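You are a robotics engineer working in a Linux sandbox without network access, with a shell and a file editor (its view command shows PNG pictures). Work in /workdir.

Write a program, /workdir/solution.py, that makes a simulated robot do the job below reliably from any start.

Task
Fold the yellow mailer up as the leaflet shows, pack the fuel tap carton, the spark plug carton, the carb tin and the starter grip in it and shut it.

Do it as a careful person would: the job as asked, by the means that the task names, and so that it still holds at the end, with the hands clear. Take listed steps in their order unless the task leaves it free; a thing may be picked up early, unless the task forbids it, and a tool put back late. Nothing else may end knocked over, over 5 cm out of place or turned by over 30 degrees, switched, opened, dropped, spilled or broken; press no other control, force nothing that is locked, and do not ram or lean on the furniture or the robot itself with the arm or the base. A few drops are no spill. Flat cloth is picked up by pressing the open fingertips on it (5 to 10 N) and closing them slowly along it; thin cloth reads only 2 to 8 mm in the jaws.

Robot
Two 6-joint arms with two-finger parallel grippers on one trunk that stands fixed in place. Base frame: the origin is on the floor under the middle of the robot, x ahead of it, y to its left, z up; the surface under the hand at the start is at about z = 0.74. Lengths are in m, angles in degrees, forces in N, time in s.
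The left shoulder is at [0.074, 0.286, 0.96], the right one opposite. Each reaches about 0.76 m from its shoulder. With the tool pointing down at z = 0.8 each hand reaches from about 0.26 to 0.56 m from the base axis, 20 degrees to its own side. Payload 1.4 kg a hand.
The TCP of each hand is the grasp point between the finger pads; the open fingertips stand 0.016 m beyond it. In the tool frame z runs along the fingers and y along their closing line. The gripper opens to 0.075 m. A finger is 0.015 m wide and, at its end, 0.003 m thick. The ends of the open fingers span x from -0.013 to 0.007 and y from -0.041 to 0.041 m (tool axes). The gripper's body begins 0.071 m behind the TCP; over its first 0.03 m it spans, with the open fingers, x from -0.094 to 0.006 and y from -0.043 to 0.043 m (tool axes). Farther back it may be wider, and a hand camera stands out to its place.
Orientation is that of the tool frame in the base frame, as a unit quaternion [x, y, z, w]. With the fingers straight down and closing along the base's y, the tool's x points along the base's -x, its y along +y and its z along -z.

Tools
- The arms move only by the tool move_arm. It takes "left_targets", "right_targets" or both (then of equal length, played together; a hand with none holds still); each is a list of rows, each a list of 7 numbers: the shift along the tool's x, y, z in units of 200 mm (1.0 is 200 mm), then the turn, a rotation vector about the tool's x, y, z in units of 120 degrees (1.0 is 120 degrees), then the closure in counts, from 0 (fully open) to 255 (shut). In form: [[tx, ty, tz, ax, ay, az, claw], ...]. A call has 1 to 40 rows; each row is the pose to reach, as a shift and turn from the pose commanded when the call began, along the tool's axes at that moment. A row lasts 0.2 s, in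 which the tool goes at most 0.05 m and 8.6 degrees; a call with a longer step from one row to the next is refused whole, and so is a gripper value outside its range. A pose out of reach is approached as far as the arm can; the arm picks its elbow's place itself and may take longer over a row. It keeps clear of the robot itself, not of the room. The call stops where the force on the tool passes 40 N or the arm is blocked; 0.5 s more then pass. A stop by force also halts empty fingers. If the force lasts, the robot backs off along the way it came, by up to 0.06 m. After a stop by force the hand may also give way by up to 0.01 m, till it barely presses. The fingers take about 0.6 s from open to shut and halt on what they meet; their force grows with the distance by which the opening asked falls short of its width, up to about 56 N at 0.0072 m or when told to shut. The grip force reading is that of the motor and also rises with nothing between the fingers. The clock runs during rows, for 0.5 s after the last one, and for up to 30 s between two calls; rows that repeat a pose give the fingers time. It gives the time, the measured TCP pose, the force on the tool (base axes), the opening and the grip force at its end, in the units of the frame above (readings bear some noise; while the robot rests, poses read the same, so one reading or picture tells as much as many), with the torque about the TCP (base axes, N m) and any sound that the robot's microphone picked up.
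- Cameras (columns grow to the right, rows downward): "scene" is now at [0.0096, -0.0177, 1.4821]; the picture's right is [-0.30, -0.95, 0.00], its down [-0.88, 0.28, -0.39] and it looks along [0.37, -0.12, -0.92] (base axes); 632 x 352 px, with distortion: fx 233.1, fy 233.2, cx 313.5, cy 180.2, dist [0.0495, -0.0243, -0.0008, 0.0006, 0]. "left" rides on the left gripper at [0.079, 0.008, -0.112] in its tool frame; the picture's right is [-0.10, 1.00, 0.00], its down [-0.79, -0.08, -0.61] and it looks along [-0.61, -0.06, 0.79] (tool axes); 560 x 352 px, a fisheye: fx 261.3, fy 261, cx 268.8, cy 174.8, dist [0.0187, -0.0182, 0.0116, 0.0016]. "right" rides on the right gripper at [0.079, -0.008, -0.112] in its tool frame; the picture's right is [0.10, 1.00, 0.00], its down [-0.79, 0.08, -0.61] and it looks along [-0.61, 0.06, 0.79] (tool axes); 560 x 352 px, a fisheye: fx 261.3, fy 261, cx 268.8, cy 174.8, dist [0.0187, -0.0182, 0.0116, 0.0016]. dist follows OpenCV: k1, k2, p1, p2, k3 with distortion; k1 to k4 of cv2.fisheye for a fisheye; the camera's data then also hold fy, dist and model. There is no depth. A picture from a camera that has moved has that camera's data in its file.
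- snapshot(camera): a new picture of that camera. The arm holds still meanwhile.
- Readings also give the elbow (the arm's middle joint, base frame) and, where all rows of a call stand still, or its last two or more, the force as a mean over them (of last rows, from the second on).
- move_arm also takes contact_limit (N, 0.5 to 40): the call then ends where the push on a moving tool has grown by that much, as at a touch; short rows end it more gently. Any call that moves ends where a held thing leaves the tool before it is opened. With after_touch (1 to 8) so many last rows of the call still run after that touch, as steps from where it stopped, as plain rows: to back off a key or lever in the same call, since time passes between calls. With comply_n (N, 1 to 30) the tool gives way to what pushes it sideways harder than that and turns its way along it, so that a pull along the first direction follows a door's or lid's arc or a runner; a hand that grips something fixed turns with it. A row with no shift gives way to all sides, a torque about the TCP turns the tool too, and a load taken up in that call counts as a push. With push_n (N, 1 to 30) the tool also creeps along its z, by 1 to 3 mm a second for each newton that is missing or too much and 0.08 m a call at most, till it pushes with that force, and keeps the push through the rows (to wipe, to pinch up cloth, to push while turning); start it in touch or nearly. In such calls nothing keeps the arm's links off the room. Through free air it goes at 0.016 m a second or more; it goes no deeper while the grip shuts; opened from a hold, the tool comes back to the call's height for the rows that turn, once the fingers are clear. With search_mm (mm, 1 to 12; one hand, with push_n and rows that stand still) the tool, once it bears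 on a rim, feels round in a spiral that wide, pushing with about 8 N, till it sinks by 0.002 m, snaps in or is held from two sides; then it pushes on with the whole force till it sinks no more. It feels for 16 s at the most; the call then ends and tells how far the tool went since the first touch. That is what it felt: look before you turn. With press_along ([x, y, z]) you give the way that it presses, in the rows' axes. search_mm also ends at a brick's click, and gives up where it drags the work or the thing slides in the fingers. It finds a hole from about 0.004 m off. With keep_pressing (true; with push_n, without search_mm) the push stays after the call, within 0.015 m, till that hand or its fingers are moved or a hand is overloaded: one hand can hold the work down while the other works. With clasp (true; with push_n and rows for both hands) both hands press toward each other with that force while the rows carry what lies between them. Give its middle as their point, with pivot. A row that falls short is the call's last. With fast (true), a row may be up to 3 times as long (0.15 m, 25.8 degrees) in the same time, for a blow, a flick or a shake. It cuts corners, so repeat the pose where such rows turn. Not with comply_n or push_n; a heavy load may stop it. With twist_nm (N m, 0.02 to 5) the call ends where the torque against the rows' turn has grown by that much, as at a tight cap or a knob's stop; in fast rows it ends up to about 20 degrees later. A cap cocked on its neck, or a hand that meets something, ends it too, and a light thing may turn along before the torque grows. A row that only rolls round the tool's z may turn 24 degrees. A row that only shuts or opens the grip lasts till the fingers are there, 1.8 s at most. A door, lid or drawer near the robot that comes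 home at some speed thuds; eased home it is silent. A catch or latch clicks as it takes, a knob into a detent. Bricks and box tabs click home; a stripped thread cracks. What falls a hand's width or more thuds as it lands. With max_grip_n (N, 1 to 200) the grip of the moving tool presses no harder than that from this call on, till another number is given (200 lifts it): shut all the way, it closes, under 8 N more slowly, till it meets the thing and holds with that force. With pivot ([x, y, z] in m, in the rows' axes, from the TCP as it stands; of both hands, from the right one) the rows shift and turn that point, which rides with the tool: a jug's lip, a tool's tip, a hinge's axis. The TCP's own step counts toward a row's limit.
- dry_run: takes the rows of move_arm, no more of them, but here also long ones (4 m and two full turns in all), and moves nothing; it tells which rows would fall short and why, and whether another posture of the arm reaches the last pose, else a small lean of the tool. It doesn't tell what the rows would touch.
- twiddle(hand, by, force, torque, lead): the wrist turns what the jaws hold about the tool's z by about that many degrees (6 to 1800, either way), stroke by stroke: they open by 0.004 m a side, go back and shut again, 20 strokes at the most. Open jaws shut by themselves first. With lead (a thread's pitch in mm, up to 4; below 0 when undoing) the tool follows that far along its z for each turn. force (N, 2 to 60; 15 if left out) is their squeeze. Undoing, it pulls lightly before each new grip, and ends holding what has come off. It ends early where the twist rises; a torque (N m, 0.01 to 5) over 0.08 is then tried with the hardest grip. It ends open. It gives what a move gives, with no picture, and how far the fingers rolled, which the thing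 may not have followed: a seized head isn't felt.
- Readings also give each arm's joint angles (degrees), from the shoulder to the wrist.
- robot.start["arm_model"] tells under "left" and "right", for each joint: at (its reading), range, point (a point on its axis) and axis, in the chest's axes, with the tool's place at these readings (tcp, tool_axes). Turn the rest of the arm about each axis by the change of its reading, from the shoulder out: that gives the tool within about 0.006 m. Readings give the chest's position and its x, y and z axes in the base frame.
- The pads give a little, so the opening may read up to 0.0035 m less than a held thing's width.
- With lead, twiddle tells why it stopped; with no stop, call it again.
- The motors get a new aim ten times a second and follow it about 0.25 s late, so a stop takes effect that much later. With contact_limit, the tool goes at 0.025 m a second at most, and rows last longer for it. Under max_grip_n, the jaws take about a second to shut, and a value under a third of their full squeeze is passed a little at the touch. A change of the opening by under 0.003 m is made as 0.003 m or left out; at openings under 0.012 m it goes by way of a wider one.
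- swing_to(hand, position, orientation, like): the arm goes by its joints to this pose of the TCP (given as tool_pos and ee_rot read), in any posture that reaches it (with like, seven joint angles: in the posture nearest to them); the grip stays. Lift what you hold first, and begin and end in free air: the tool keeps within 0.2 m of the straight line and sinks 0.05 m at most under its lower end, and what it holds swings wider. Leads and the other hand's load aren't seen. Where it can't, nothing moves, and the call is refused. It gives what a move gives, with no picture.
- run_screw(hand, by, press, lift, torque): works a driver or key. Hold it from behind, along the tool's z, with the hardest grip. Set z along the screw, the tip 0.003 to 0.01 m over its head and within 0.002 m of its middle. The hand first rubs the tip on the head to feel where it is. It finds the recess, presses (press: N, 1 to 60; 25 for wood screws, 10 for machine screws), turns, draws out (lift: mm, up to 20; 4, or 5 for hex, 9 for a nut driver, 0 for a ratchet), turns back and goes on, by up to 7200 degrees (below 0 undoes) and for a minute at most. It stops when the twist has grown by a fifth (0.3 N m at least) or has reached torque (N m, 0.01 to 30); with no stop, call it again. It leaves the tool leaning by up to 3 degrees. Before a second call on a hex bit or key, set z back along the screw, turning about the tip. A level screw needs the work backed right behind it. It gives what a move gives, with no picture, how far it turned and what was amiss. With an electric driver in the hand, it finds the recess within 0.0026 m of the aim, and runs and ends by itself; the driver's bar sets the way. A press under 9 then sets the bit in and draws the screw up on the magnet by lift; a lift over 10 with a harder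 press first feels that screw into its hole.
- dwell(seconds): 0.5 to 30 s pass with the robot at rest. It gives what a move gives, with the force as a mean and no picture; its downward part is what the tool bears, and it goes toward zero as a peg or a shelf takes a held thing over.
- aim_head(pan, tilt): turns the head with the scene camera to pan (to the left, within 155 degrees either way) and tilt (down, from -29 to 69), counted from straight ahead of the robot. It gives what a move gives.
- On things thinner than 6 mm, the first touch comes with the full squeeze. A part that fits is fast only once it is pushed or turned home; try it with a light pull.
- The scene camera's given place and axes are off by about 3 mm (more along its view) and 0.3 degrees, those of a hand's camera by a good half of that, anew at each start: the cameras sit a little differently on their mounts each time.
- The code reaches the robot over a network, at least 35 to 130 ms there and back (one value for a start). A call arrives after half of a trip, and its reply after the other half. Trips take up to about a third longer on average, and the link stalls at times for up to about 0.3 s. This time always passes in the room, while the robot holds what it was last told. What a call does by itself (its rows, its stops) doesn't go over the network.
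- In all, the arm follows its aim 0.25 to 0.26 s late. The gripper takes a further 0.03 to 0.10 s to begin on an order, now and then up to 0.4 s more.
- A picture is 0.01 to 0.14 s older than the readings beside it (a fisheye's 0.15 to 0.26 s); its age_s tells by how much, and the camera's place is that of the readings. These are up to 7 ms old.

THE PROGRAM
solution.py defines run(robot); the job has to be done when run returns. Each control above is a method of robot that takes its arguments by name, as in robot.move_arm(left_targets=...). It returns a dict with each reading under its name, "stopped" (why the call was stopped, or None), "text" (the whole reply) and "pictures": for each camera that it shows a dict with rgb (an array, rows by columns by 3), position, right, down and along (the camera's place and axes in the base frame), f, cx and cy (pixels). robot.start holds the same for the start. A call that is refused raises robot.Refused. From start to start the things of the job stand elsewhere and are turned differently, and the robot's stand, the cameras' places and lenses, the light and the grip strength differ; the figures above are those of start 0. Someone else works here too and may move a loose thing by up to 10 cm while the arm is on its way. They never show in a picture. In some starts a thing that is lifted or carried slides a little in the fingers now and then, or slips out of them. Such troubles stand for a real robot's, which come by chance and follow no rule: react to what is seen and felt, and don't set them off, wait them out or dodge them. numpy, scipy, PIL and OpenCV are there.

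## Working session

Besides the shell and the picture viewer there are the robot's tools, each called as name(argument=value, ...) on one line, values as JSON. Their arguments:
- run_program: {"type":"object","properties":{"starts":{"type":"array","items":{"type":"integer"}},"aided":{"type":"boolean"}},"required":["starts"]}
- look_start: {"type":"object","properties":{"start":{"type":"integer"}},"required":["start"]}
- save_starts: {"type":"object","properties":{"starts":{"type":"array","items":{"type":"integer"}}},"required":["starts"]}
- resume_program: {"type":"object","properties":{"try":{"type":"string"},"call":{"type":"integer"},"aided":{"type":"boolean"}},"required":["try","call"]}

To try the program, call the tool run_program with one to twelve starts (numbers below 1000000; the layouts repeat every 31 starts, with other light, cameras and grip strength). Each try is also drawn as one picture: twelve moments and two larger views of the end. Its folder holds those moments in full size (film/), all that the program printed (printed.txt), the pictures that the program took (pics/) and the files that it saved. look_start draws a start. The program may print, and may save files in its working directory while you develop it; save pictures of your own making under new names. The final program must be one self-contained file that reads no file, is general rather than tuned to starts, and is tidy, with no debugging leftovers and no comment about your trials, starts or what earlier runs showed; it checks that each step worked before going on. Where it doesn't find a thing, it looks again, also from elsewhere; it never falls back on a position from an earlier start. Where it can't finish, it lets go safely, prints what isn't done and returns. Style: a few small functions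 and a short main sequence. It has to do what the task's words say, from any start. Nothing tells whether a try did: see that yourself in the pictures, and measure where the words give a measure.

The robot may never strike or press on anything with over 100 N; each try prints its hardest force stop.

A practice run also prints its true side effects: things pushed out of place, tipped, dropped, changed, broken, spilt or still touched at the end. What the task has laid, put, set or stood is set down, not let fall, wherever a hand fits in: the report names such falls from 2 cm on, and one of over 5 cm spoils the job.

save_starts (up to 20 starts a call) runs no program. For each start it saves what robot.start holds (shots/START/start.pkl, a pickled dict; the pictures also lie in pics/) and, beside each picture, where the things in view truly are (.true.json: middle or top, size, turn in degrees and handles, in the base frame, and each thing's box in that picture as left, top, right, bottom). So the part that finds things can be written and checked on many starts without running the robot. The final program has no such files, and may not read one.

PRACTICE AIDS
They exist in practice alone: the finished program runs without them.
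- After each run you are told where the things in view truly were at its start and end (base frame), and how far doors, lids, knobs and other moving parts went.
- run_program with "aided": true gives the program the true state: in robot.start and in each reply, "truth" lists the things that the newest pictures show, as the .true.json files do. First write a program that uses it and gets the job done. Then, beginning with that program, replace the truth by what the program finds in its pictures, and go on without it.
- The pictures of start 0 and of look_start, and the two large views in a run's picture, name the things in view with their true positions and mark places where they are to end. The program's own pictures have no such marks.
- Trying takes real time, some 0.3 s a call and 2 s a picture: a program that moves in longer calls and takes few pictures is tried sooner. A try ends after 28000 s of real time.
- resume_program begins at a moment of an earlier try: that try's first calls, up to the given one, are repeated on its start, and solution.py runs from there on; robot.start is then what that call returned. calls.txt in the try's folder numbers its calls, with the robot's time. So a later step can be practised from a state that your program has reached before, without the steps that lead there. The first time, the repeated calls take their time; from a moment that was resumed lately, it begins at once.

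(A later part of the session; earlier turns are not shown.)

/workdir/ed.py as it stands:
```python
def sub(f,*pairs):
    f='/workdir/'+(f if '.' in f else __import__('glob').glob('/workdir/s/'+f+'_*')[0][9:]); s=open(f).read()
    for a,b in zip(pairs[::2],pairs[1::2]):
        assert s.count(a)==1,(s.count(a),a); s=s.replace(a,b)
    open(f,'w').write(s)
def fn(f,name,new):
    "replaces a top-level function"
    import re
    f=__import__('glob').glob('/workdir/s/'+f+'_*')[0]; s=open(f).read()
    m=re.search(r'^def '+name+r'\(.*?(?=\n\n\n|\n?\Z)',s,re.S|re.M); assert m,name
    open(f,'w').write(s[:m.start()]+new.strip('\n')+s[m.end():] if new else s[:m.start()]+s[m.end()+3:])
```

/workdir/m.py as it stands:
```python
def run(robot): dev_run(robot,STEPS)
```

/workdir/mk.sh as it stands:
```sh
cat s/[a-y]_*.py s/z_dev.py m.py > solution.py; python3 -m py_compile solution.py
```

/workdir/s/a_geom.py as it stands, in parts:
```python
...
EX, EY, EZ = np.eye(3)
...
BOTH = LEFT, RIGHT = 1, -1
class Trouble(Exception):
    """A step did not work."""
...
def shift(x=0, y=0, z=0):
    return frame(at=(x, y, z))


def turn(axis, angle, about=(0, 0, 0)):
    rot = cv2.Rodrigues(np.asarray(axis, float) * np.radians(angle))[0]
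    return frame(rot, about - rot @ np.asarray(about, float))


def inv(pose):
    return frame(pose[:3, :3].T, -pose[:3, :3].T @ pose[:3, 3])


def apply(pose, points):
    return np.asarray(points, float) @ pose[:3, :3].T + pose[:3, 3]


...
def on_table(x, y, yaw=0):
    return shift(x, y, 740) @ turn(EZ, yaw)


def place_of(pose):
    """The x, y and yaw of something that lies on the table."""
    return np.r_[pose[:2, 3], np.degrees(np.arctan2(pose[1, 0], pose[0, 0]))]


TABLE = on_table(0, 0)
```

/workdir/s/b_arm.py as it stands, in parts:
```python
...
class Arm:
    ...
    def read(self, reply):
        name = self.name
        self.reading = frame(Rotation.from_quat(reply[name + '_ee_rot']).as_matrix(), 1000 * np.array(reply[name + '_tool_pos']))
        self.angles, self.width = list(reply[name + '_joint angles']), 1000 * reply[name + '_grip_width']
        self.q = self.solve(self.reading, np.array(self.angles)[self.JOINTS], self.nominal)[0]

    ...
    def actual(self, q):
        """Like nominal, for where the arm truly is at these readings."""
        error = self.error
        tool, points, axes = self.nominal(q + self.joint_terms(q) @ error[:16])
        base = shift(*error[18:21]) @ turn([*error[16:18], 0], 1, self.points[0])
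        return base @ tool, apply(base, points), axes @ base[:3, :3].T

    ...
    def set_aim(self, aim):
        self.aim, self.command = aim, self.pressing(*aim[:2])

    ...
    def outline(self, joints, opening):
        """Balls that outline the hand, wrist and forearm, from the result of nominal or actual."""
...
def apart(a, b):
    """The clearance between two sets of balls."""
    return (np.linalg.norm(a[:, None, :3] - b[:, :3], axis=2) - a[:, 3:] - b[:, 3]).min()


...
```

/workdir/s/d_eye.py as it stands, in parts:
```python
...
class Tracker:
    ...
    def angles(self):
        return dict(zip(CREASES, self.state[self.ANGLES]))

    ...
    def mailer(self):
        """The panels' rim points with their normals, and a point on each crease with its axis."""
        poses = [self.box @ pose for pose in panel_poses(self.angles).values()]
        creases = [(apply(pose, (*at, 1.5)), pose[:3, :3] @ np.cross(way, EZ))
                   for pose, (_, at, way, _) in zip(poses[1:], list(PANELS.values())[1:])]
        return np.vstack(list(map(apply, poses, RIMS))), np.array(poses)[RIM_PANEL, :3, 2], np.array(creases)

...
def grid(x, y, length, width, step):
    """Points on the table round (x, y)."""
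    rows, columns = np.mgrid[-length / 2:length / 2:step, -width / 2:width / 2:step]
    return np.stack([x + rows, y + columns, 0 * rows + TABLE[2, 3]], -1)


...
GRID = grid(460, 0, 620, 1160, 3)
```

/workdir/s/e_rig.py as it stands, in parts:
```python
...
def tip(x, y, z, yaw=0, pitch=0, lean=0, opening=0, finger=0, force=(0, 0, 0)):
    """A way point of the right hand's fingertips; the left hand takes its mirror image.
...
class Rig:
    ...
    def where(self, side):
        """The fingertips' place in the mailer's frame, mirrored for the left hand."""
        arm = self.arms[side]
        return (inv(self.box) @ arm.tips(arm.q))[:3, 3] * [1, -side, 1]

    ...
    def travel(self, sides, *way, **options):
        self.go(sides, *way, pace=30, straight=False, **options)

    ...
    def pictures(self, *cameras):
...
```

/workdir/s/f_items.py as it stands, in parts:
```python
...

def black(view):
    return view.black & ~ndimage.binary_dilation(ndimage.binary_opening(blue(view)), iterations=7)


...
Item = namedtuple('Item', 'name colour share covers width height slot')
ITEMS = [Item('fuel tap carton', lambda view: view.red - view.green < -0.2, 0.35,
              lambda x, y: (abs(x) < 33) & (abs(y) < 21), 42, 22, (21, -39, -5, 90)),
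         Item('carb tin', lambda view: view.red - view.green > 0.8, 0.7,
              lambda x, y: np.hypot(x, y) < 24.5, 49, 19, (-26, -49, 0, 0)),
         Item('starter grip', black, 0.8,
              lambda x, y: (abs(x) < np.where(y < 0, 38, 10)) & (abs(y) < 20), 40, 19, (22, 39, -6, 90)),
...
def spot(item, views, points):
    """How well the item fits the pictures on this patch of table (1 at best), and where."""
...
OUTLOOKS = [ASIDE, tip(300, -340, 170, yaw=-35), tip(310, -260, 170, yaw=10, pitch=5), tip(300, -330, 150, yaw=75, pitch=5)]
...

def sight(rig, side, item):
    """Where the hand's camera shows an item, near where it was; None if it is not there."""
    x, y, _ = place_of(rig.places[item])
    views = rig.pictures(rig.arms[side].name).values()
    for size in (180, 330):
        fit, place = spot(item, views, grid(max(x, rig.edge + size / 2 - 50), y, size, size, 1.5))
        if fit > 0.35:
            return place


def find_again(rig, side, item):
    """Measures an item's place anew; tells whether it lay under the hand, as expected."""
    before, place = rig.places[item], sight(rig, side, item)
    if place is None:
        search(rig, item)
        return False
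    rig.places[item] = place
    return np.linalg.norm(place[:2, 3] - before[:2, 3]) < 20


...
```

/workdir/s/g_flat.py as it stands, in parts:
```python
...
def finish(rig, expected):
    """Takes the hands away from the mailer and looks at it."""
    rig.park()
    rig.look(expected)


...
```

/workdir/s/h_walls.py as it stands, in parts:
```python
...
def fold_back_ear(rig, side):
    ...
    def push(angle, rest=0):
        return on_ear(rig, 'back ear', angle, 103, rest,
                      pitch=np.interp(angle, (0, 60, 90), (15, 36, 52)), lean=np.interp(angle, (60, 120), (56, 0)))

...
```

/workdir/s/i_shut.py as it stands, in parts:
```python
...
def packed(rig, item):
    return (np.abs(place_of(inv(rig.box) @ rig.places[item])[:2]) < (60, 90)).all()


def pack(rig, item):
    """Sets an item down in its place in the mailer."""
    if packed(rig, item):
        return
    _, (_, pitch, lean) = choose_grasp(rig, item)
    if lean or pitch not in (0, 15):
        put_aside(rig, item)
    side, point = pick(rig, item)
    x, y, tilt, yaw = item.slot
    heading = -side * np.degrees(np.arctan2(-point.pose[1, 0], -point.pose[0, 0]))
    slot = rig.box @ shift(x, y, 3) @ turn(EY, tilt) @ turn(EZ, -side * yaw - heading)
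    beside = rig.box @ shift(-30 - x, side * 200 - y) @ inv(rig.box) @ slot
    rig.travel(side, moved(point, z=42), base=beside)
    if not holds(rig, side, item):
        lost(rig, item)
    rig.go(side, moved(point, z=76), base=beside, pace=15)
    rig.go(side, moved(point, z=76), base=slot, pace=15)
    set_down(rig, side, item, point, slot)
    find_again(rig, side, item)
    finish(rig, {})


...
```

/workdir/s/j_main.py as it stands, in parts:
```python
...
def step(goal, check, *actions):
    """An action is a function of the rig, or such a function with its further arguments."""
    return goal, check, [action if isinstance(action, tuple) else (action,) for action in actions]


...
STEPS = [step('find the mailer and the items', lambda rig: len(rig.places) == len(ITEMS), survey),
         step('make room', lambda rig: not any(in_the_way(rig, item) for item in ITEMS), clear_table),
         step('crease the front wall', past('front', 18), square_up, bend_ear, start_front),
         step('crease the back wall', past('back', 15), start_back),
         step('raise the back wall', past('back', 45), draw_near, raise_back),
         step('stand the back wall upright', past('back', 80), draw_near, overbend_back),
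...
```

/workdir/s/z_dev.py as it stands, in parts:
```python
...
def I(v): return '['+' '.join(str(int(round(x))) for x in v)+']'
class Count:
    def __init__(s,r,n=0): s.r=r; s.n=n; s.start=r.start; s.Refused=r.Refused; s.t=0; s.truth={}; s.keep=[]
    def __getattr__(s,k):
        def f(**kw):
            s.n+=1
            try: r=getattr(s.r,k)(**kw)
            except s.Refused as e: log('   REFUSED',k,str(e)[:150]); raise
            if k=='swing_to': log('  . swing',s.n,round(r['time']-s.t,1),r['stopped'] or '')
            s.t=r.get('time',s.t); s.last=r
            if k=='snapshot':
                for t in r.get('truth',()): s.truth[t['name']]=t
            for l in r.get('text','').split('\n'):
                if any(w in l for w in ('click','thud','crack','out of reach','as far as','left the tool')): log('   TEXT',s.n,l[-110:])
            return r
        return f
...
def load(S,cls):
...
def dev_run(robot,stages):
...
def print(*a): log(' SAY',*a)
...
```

View /workdir/runs/087_start1016/film.png

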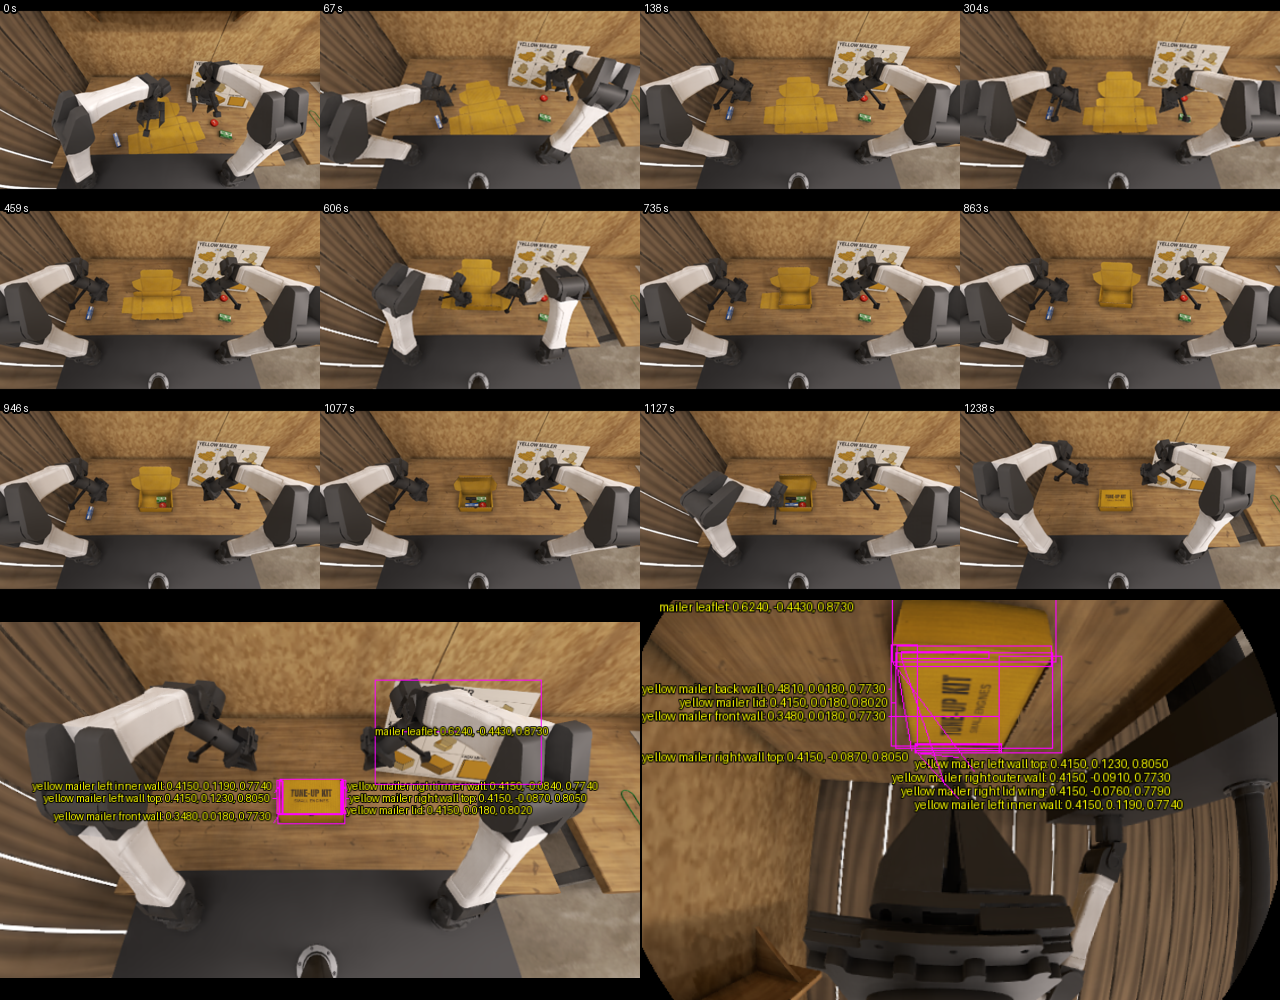

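```bash
cd /workdir && python3 - <<'E'
import json,glob
for s in (24,0,17,25):
    for f in glob.glob(f'shots/{s}/pics/*scene*.true.json')[:1]:
        d=json.load(open(f)); d=d if isinstance(d,list) else d.get('things',d)
        for t in d:
            if 'leaflet' in t['name']: print(s,t)
E
python3 - <<'E'
import cv2,numpy as np,glob
F=['/workdir/runs/087_start1016/pics/'+f for f in sorted(__import__('os').listdir('/workdir/runs/087_start1016/pics')) if f.endswith('png')]
print([f.split('/')[-1][:-4] for f in F][:70])
E
```

```text
['000_left', '000_right', '000_scene', '005_scene', '008_scene', '009_left', '010_right', '013_scene', '014_left', '015_right', '018_scene', '019_left', '020_right', '023_scene', '024_left', '025_right', '028_scene', '029_left', '030_right', '033_scene', '034_left', '035_right', '038_scene', '039_left', '040_right', '043_scene', '044_left', '045_right', '048_scene', '049_left', '050_right', '053_scene', '054_left', '055_right', '059_right', '074_right', '078_left', '095_left', '098_left', '114_left', '117_scene', '118_left', '119_right', '128_scene', '129_left', '130_right', '139_scene', '140_left', '141_right', '156_scene', '157_left', '158_right', '176_scene', '177_left', '178_right', '193_scene', '194_left', '195_right', '205_scene', '206_left', '207_right', '228_scene', '229_left', '230_right', '251_scene', '252_left', '253_right', '262_scene', '263_left', '264_right']
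```

```bash
cd /workdir && ls shots/24 shots/24/pics; python3 - <<'E'
import pickle,glob,numpy as np
for d in ('085_start55','084_start0','084_start17','085_start56'):
    P=pickle.load(open(f'runs/{d}/pics.pkl','rb'))
    for p in P:
        t=[t for t in p['truth'] if 'leaflet' in t['name']]
        if t: print(d,t[0]); break
E
```

```text
shots/24:
pics
start.pkl

shots/24/pics:
000_left.json
000_left.png
000_left.true.json
000_right.json
000_right.png
000_right.true.json
000_scene.json
000_scene.png
000_scene.true.json
085_start55 {'name': 'mailer leaflet', 'centre': [0.623, -0.444, 0.873], 'size': [0.42, 0.193, 0.265], 'yaw': -98.0, 'tilt': 0, 'foot_top_z': [0.74, 1.005]}
084_start0 {'name': 'mailer leaflet', 'centre': [0.649, -0.421, 0.873], 'size': [0.42, 0.193, 0.265], 'yaw': -93.0, 'tilt': 0, 'foot_top_z': [0.74, 1.005]}
084_start17 {'name': 'mailer leaflet', 'centre': [0.671, -0.429, 0.873], 'size': [0.42, 0.193, 0.265], 'yaw': -88.0, 'tilt': 0, 'foot_top_z': [0.74, 1.005]}
085_start56 {'name': 'mailer leaflet', 'centre': [0.644, -0.356, 0.873], 'size': [0.42, 0.193, 0.265], 'yaw': -102.0, 'tilt': 0, 'foot_top_z': [0.74, 1.005]}
```

```bash
cd /workdir && python3 -c "
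import cv2,numpy as np
a=[cv2.imread('runs/087_start1016/pics/%s.png'%n) for n in ('010_right','025_right','035_right','050_right')]
cv2.imwrite('v/a.png',np.vstack([np.hstack(a[:2]),np.hstack(a[2:])]))"
```

```text
(no output)
```

View /workdir/v/a.png

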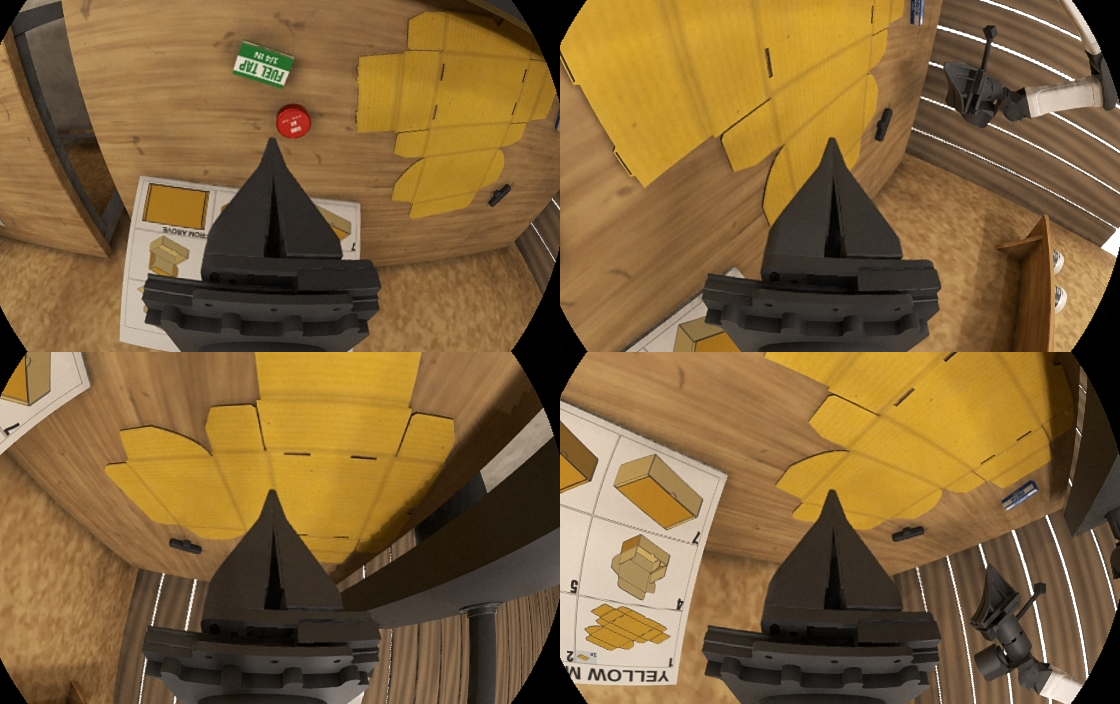

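```bash
cd /workdir && cat > near.py <<'E'
"near.py RUN.. : true clearance of the arms from the leaflet in each move (offline)"
import sys,pickle,glob,os
os.makedirs('/tmp/dry',exist_ok=True)
src=''.join(open(f).read() for f in sorted(glob.glob('s/*.py'))+['m.py'])
FR,TO=int(sys.argv[1]),int(sys.argv[2])
D=sum([sorted(glob.glob(f'/workdir/runs/{a}')) for a in sys.argv[3:]],[])
os.chdir('/tmp/dry'); exec(src); del print
class Fake:
    n=0
    def __getattr__(s,k): return lambda **kw:{'text':''}
class Dry(Rig):
    robot=Fake()
    def wait(s,*a): pass
    def look(s,e=(),**k): s.angles.update(dict(e))
    def play(s,rows,**kw):
        worst=(999,)
        for i,row in enumerate(rows):
            for k in row:
                a=s.arms[k]; B=a.outline(a.actual(row[k][0]),row[k][2])
                p=apply(inv(s.board),B[:,:3]); d=np.linalg.norm(p-np.clip(p,(0,-210,0),(3,210,297)),axis=1)-B[:,3]
                if d.min()<worst[0]: worst=(round(d.min()),i,len(rows),int(d.argmin()),I(p[d.argmin()]))
        for side,aim in rows[-1].items(): s.arms[side].set_aim(aim); s.arms[side].q=aim[0]; s.arms[side].width=max(aim[2],20)
        if worst[0]<25: print('  ',s.step,*['LR'[k<0]+I(s.where(k)) for k in rows[-1]],worst)
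def holds(*a): return True
def sight(rig,side,item): return rig.places[item]
for d in D:
    t=[t for p in pickle.load(open(d+'/pics.pkl','rb')) for t in p['truth'] if 'leaflet' in t['name']]
    if not t: continue
    t=t[0]; SS={s['stage']:s for s in pickle.load(open(d+'/st.pkl','rb'))}
    print('####',d[14:],t['centre'],t['yaw'])
    for i,(goal,_,acts) in list(enumerate(STEPS))[FR:TO]:
        j=i if d[14:17]>'085' else (i if i<=12 else i+1)
        if j not in SS: continue
        rig=load(pickle.loads(pickle.dumps(SS[j])),Dry); rig.step=i
        rig.board=rig.gauge@on_table(1000*t['centre'][0],1000*t['centre'][1],t['yaw']+90)@shift(-96.5)@turn(EY,26.8)
        try: [f(rig,*a) for f,*a in acts]
        except Trouble as e: print(' ',i,goal,'TROUBLE',e)
E
grep == runs/085_start55/log.txt | sed -n 11,26p | cut -c1-40 | tr '\n' ';'; time python3 near.py 6 14 085_start55 084_start0 084_start17 085_start56 084_start4 085_start58 085_start57
```

```text
== 10 raise the right wall c310 t658;== 11 roll the right wall in c346 t723;== 12 lean the lid back c359 t751;== 13 raise the left wall c378 t796;== 14 roll the left wall in c408 t851;== 15 pack the fuel tap carton c434 t900;== 16 pack the carb tin c491 t972;== 17 pack the starter grip c521 t1021;== 18 pack the spark plug carton c538 t1;== 19 fold the tuck flap c549 t1087;== 20 crease the wings c560 t1119;== 21 fold in the left wing c576 t1158;== 22 fold in the right wing c592 t1198;== 23 shut the lid c614 t1282;#### 085_start55 [0.623, -0.444, 0.873] -98.0
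   8 R[104 -202 47] (-7, 12, 13, 13, '[-2 160 103]')
   8 R[56 -65 44] (-8, 5, 40, 13, '[-1 205 87]')
   11 R[128 -185 122] (0, 14, 15, 36, '[-26 159 271]')
   11 R[74 -135 122] (1, 0, 22, 36, '[-27 164 271]')
   11 R[100 -190 122] (23, 13, 14, 36, '[-49 149 258]')
#### 084_start0 [0.649, -0.421, 0.873] -93.0
   8 R[103 -202 49] (1, 12, 13, 13, '[-10 156 100]')
   8 R[54 -65 43] (-4, 6, 40, 13, '[-5 208 83]')
   11 R[128 -185 122] (7, 14, 15, 36, '[-33 157 271]')
   11 R[74 -135 122] (7, 0, 22, 23, '[-16 204 226]')
#### 084_start17 [0.671, -0.429, 0.873] -88.0
   8 R[103 -202 48] (10, 12, 13, 13, '[-19 135 95]')
   8 R[56 -65 44] (-2, 7, 41, 13, '[-7 195 78]')
   11 R[128 -185 122] (11, 13, 14, 13, '[-20 194 219]')
   11 R[74 -135 122] (10, 2, 22, 13, '[-19 209 219]')
#### 085_start56 [0.644, -0.356, 0.873] -102.0
   8 R[103 -202 49] (12, 12, 13, 13, '[-21 114 94]')
   8 R[55 -65 43] (13, 1, 39, 13, '[-22 129 89]')
   11 R[128 -185 122] (21, 11, 13, 36, '[-47 94 263]')
   11 R[74 -135 122] (24, 0, 22, 36, '[-50 126 267]')
#### 084_start4 [0.643, -0.416, 0.873] -94.0
   8 R[105 -202 45] (0, 12, 13, 13, '[-9 152 96]')
   8 R[59 -65 44] (-5, 6, 39, 13, '[-4 205 79]')
   11 R[128 -185 122] (9, 12, 13, 36, '[-35 148 269]')
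   11 R[74 -135 122] (10, 0, 22, 36, '[-36 154 269]')
#### 085_start58 [0.709, -0.247, 0.873] -106.0
#### 085_start57 [0.688, -0.456, 0.873] -83.0
   8 R[105 -202 46] (14, 12, 13, 13, '[-23 168 91]')
   8 R[58 -65 44] (2, 5, 41, 13, '[-11 213 80]')
   11 R[128 -185 122] (16, 13, 14, 23, '[-25 200 221]')
   11 R[74 -135 122] (15, 2, 22, 23, '[-23 215 222]')
real	0m15.201s
user	0m15.160s
sys	0m0.136s
```

```bash
cd /workdir && cp -r s s_087 && python3 dry.py 085_start55 8 8 9 v; python3 dry.py 085_start55 11 11 12 v | head -12; cat ed.py; sed -i "s/(0, 60, 90), (15, 36, 52)/(0, 60, 90), (32, 38, 52)/" s/h_walls.py; python3 dry.py 085_start55 8 8 9 v;  python3 dry.py 085_start55 6 6 7 v; python3 near.py 8 9 085_start55 084_start0 084_start17 085_start56 084_start4 085_start58 085_start57
```

```text
#### 085_start55 [422 29 0]
== 8 fold in the right back ear
  L[-67 -70 35] 9  L:front=0f@8
  L[-63 -70 35] R[-76 -76 35] 10  R:front=-1f@2 L:front=-1f@2
  R[104 -202 47] 13 near[255 134 -16 35]
  R[56 -65 44] 40 near[43 113 -16 36] R:RBe=-1f@10
  8 fold in the right back ear arms,stand,leaflet,limit [43 102 -16 35]
#### 085_start55 [435 33 1]
== 11 roll the right wall in
  R[128 -185 122] 15 near[260 149 -26 17]
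  R[74 -135 122] 22 near[188 155 -26 23] R:Rw=-1f@10
  R[100 -190 122] 14 near[191 155 -20 31] R:Rw=5f@4
  R[-8 -238 99] 12 near[250 121 -14 35]
  R[-8 -146 78] 18  R:Ri=-1f@10
  R[-8 -116 78] 7  R:Ri=-1f@6 R:Rt=-1f@2 R:Ro=3f@4
  R[-8 -106 74] 3  R:Ri=-1f@2
  R[-8 -101 70] 2  R:Ri=-0f@0
  L[-67 -70 36] 3  L:front=-1f@0
  R[-8 -84 51] 3  R:RFe=5f@2
def sub(f,*pairs):
    f='/workdir/'+(f if '.' in f else __import__('glob').glob('/workdir/s/'+f+'_*')[0][9:]); s=open(f).read()
    for a,b in zip(pairs[::2],pairs[1::2]):
        assert s.count(a)==1,(s.count(a),a); s=s.replace(a,b)
    open(f,'w').write(s)
def fn(f,name,new):
    "replaces a top-level function"
    import re
    f=__import__('glob').glob('/workdir/s/'+f+'_*')[0]; s=open(f).read()
    m=re.search(r'^def '+name+r'\(.*?(?=\n\n\n|\n?\Z)',s,re.S|re.M); assert m,name
    open(f,'w').write(s[:m.start()]+new.strip('\n')+s[m.end():] if new else s[:m.start()]+s[m.end()+3:])
#### 085_start55 [422 29 0]
== 8 fold in the right back ear
  L[-67 -70 35] 9  L:front=0f@8
  L[-63 -70 35] R[-76 -76 35] 10  R:front=-1f@2 L:front=-1f@2
  R[56 -65 44] 37  R:RBe=-1f@6
  8 fold in the right back ear arms,stand,leaflet,limit [43 101 11 33]
#### 085_start55 [322 -7 -2]
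== 6 fold in the left back ear
  L[0 -195 3] R[0 -195 3] 19  L:Li=3f@12 R:Ri=4f@12
  L[88 -235 3] R[102 -154 3] 23  R:RBe=-1f@16 L:Li=1f@16 R:Rw=3b@16 R:Ri=4f@0 R:Rt=4f@14 R:Ro=4f@16
  R[-110 -70 17] 10  R:front=5f@9
  R[-80 -70 33] 11  R:front=-1f@2
  L[45 -65 39] 38  L:LBe=-1f@18 L:front=1c@36 L:LFe=5c@32
  L[34 -135 40] 17  L:LBe=1f@16 L:front=1c@2 L:LFe=3c@2
#### 085_start55 [0.623, -0.444, 0.873] -98.0
#### 084_start0 [0.649, -0.421, 0.873] -93.0
#### 084_start17 [0.671, -0.429, 0.873] -88.0
#### 085_start56 [0.644, -0.356, 0.873] -102.0
#### 084_start4 [0.643, -0.416, 0.873] -94.0
#### 085_start58 [0.709, -0.247, 0.873] -106.0
#### 085_start57 [0.688, -0.456, 0.873] -83.0
```

```bash
cd /workdir && for v in "45 30 42" "45 30 48" "38 42 42" "45 42 52" "45 25 45"; do set -- $v; sed -i -E "s/return tip\(x, y, 122, yaw=[0-9]+, lean=[0-9]+, pitch=[0-9]+\)/return tip(x, y, 122, yaw=$1, lean=$2, pitch=$3)/" s/h_walls.py; echo "--- yaw lean pitch $v"; python3 dry.py 085_start55 11 11 12 v | sed -n 3,5p;  python3 near.py 11 12 085_start55 084_start0; done
```

```text
--- yaw lean pitch 45 30 42
  R[128 -185 122] 12 near[259 149 -14 35]
  R[74 -135 122] 22 near[187 155 -12 38] R:Rw=-1f@10
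  R[-8 -146 78] 18  R:Ri=-1f@10
#### 085_start55 [0.623, -0.444, 0.873] -98.0
#### 084_start0 [0.649, -0.421, 0.873] -93.0
--- yaw lean pitch 45 30 48
  R[128 -185 122] 10 near[258 148 0 41]
  R[74 -135 122] 22 near[187 155 1 42] R:Rw=-1f@12
  R[-8 -146 78] 18  R:Ri=-1f@10
#### 085_start55 [0.623, -0.444, 0.873] -98.0
#### 084_start0 [0.649, -0.421, 0.873] -93.0
--- yaw lean pitch 38 42 42
  R[128 -185 122] 12 near[259 147 -25 36]
  R[74 -135 122] 22 near[187 155 -22 37] R:Rw=-1f@12
  R[100 -190 122] 14 near[190 155 2 37]
#### 085_start55 [0.623, -0.444, 0.873] -98.0
   11 R[128 -185 122] (14, 11, 12, 13, '[-21 219 218]')
   11 R[74 -135 122] (15, 0, 22, 23, '[-24 197 222]')
#### 084_start0 [0.649, -0.421, 0.873] -93.0
   11 R[128 -185 122] (13, 11, 12, 13, '[-21 216 218]')
   11 R[74 -135 122] (15, 0, 22, 13, '[-21 221 218]')
--- yaw lean pitch 45 42 52
  R[128 -185 122] 10 near[259 147 -16 31]
  R[74 -135 122] 22 near[187 155 -14 32] R:Rw=-1f@12
  R[-8 -146 78] 18  R:Ri=-1f@10
#### 085_start55 [0.623, -0.444, 0.873] -98.0
   11 R[128 -185 122] (17, 9, 10, 13, '[-26 211 215]')
   11 R[74 -135 122] (19, 0, 22, 13, '[-27 216 215]')
#### 084_start0 [0.649, -0.421, 0.873] -93.0
   11 R[128 -185 122] (18, 9, 10, 13, '[-27 209 215]')
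   11 R[74 -135 122] (19, 0, 22, 13, '[-27 214 215]')
--- yaw lean pitch 45 25 45
  R[128 -185 122] 10 near[257 149 5 41]
  R[74 -135 122] 22 near[186 155 6 47] R:Rw=-1f@8
  R[-8 -146 78] 18  R:Ri=-1f@10
#### 085_start55 [0.623, -0.444, 0.873] -98.0
#### 084_start0 [0.649, -0.421, 0.873] -93.0
```

```bash
cd /workdir && sed -i -E "s/return tip\(x, y, 122, yaw=[0-9]+, lean=[0-9]+, pitch=[0-9]+\)/return tip(x, y, 122, yaw=50, lean=30, pitch=42)/" s/h_walls.py; python3 dry.py 085_start55 11 11 12 v | sed -n 3,5p; time python3 near.py 2 23 085_start55 084_start0 084_start17 085_start56 084_start4 085_start58 085_start57 085_start61 084_start6 084_start16 2>&1 | cut -c1-130
```

```text
  R[128 -185 122] 14 near[261 149 -25 25]
  R[74 -135 122] 22 near[189 155 -24 26] R:Rw=-1f@12
  R[100 -190 122] 14 near[192 155 0 34]
#### 085_start55 [0.623, -0.444, 0.873] -98.0
   11 R[128 -185 122] (22, 13, 14, 36, '[-48 179 285]')
   11 R[74 -135 122] (24, 0, 22, 36, '[-50 184 285]')
#### 084_start0 [0.649, -0.421, 0.873] -93.0
#### 084_start17 [0.671, -0.429, 0.873] -88.0
#### 085_start56 [0.644, -0.356, 0.873] -102.0
#### 084_start4 [0.643, -0.416, 0.873] -94.0
#### 085_start58 [0.709, -0.247, 0.873] -106.0
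#### 085_start57 [0.688, -0.456, 0.873] -83.0
#### 085_start61 [0.688, -0.32, 0.873] -87.0
#### 084_start6 [0.704, -0.315, 0.873] -97.0
#### 084_start16 [0.64, -0.513, 0.873] -92.0
   11 R[128 -185 122] (16, 12, 13, 36, '[-42 217 284]')
   11 R[74 -135 122] (18, 0, 22, 36, '[-43 223 284]')
real	1m5.319s
user	1m5.240s
sys	0m0.173s
```

```bash
cd /workdir && sed -i -E "s/return tip\(x, y, 122, yaw=[0-9]+, lean=[0-9]+, pitch=[0-9]+\)/return tip(x, y, 122, yaw=47, lean=30, pitch=42)/" s/h_walls.py && python3 - <<'E'
from ed import *
fn('b','apart','')
sub('z',"class Count:","def apart(a, b): return (np.linalg.norm(a[:, None, :3] - b[:, :3], axis=2) - a[:, 3:] - b[:, 3]).min()\nclass Count:")
sub('f','''def black(view):''','''def red(view):
    """Red paint, also where glare turns it pink."""
    redness = view.red - view.green
    return (redness > 0.8) | (view.red > 4.6) & (redness > 0.15) & (redness - view.green + view.blue > 0.14)


def black(view):''',
"Item('carb tin', lambda view: view.red - view.green > 0.8, 0.7,","Item('carb tin', red, 0.8,")
fn('f','search','''
def sight(rig, side, item, near):
    """Where the hand's camera shows an item, near this place; None if it is not there."""
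    x, y, _ = place_of(near)
    views = rig.pictures(rig.arms[side].name).values()
    for size in (180, 330):
        fit, place = spot(item, views, grid(max(x, rig.edge + size / 2 - 50), y, size, size, 1.5))
        if fit > 0.35:
            return place


def search(rig, item):
    """Looks for an item in the mailer, once that is made up, and then all over the table from several places."""
    for side in BOTH if rig.known else ():
        rig.travel(BOTH, tip(-25, -125, 125, yaw=80, opening=75))
        place = sight(rig, side, item, rig.box)
        if place is not None:
            rig.places[item] = place
            return
    views = []
    for outlook in OUTLOOKS:
        rig.travel(BOTH, outlook, base=TABLE)
        views += rig.pictures('scene', 'left', 'right').values()
    fit, place = spot(item, views, GRID)
    if fit < 0.08:
        raise Trouble(f'the {item.name} is not in sight')
    rig.places[item] = place
''')
s=open('s/f_items.py').read()
i=s.rindex('def sight(rig, side, item):'); j=s.index('def find_again')
open('s/f_items.py','w').write(s[:i]+s[j:])
sub('f',"before, place = rig.places[item], sight(rig, side, item)","before = rig.places[item]\n    place = sight(rig, side, item, before)")
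sub('i','''    """Sets an item down in its place in the mailer."""
    if packed(rig, item):
        return
''','''    """Sets an item down in its place in the mailer; if it should be in there already, makes sure of that."""
    if packed(rig, item):
        return search(rig, item)
''')
E
sed -i 's/def sight(rig,side,item): /def sight(rig,side,item,near): /' dry.py near.py
cat > m.py <<'E'
def probe(rig):
    keep=dict(rig.places)
    rig.travel(BOTH, tip(-25, -125, 125, yaw=80, opening=75))
    for item in ITEMS:
        for side in BOTH: log(' probe',item.name,side,sight(rig,side,item,rig.box) is not None)
    rig.places=keep; finish(rig,{})
STEPS.insert(18,step('probe',lambda rig:True,probe))
def run(robot): dev_run(robot,STEPS)
E
python3 dry.py 085_start55 19 18 19 v; python3 dry.py 085_start56 19 18 19 v;  python3 dry.py 085_start52 19 18 19 v; python3 near.py 11 12 084_start16 085_start55
```

```text
#### 085_start55 [415 31 0]
== 18 probe
#### 085_start56 [415 71 0]
== 18 probe
#### 085_start52 [416 -1 0]
== 18 probe
#### 084_start16 [0.64, -0.513, 0.873] -92.0
   11 R[128 -185 122] (24, 11, 12, 36, '[-50 216 284]')
#### 085_start55 [0.623, -0.444, 0.873] -98.0
```

```bash
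cd /workdir && sed -i "s/Item('carb tin', red, 0.8,/Item('carb tin', red, 0.7,/" s/f_items.py && sh mk.sh && cat ls.sh
```

```text
# ls.sh RUNPREFIX: only the troubles of each run
for d in $(ls -d /workdir/runs/$1*); do echo "## $(basename $d): $(awk '/^== /{s=$2+1; t=$NF} /SAY|FAILED|TROUBLE|REFUSED|thud|crack|as far as|Error/{printf "[%d]%s |",s,substr($0,1,110)} END{print " last",s-1,t}' $d/log.txt | tr -s ' ' | cut -c1-${2:-700})"; done
```

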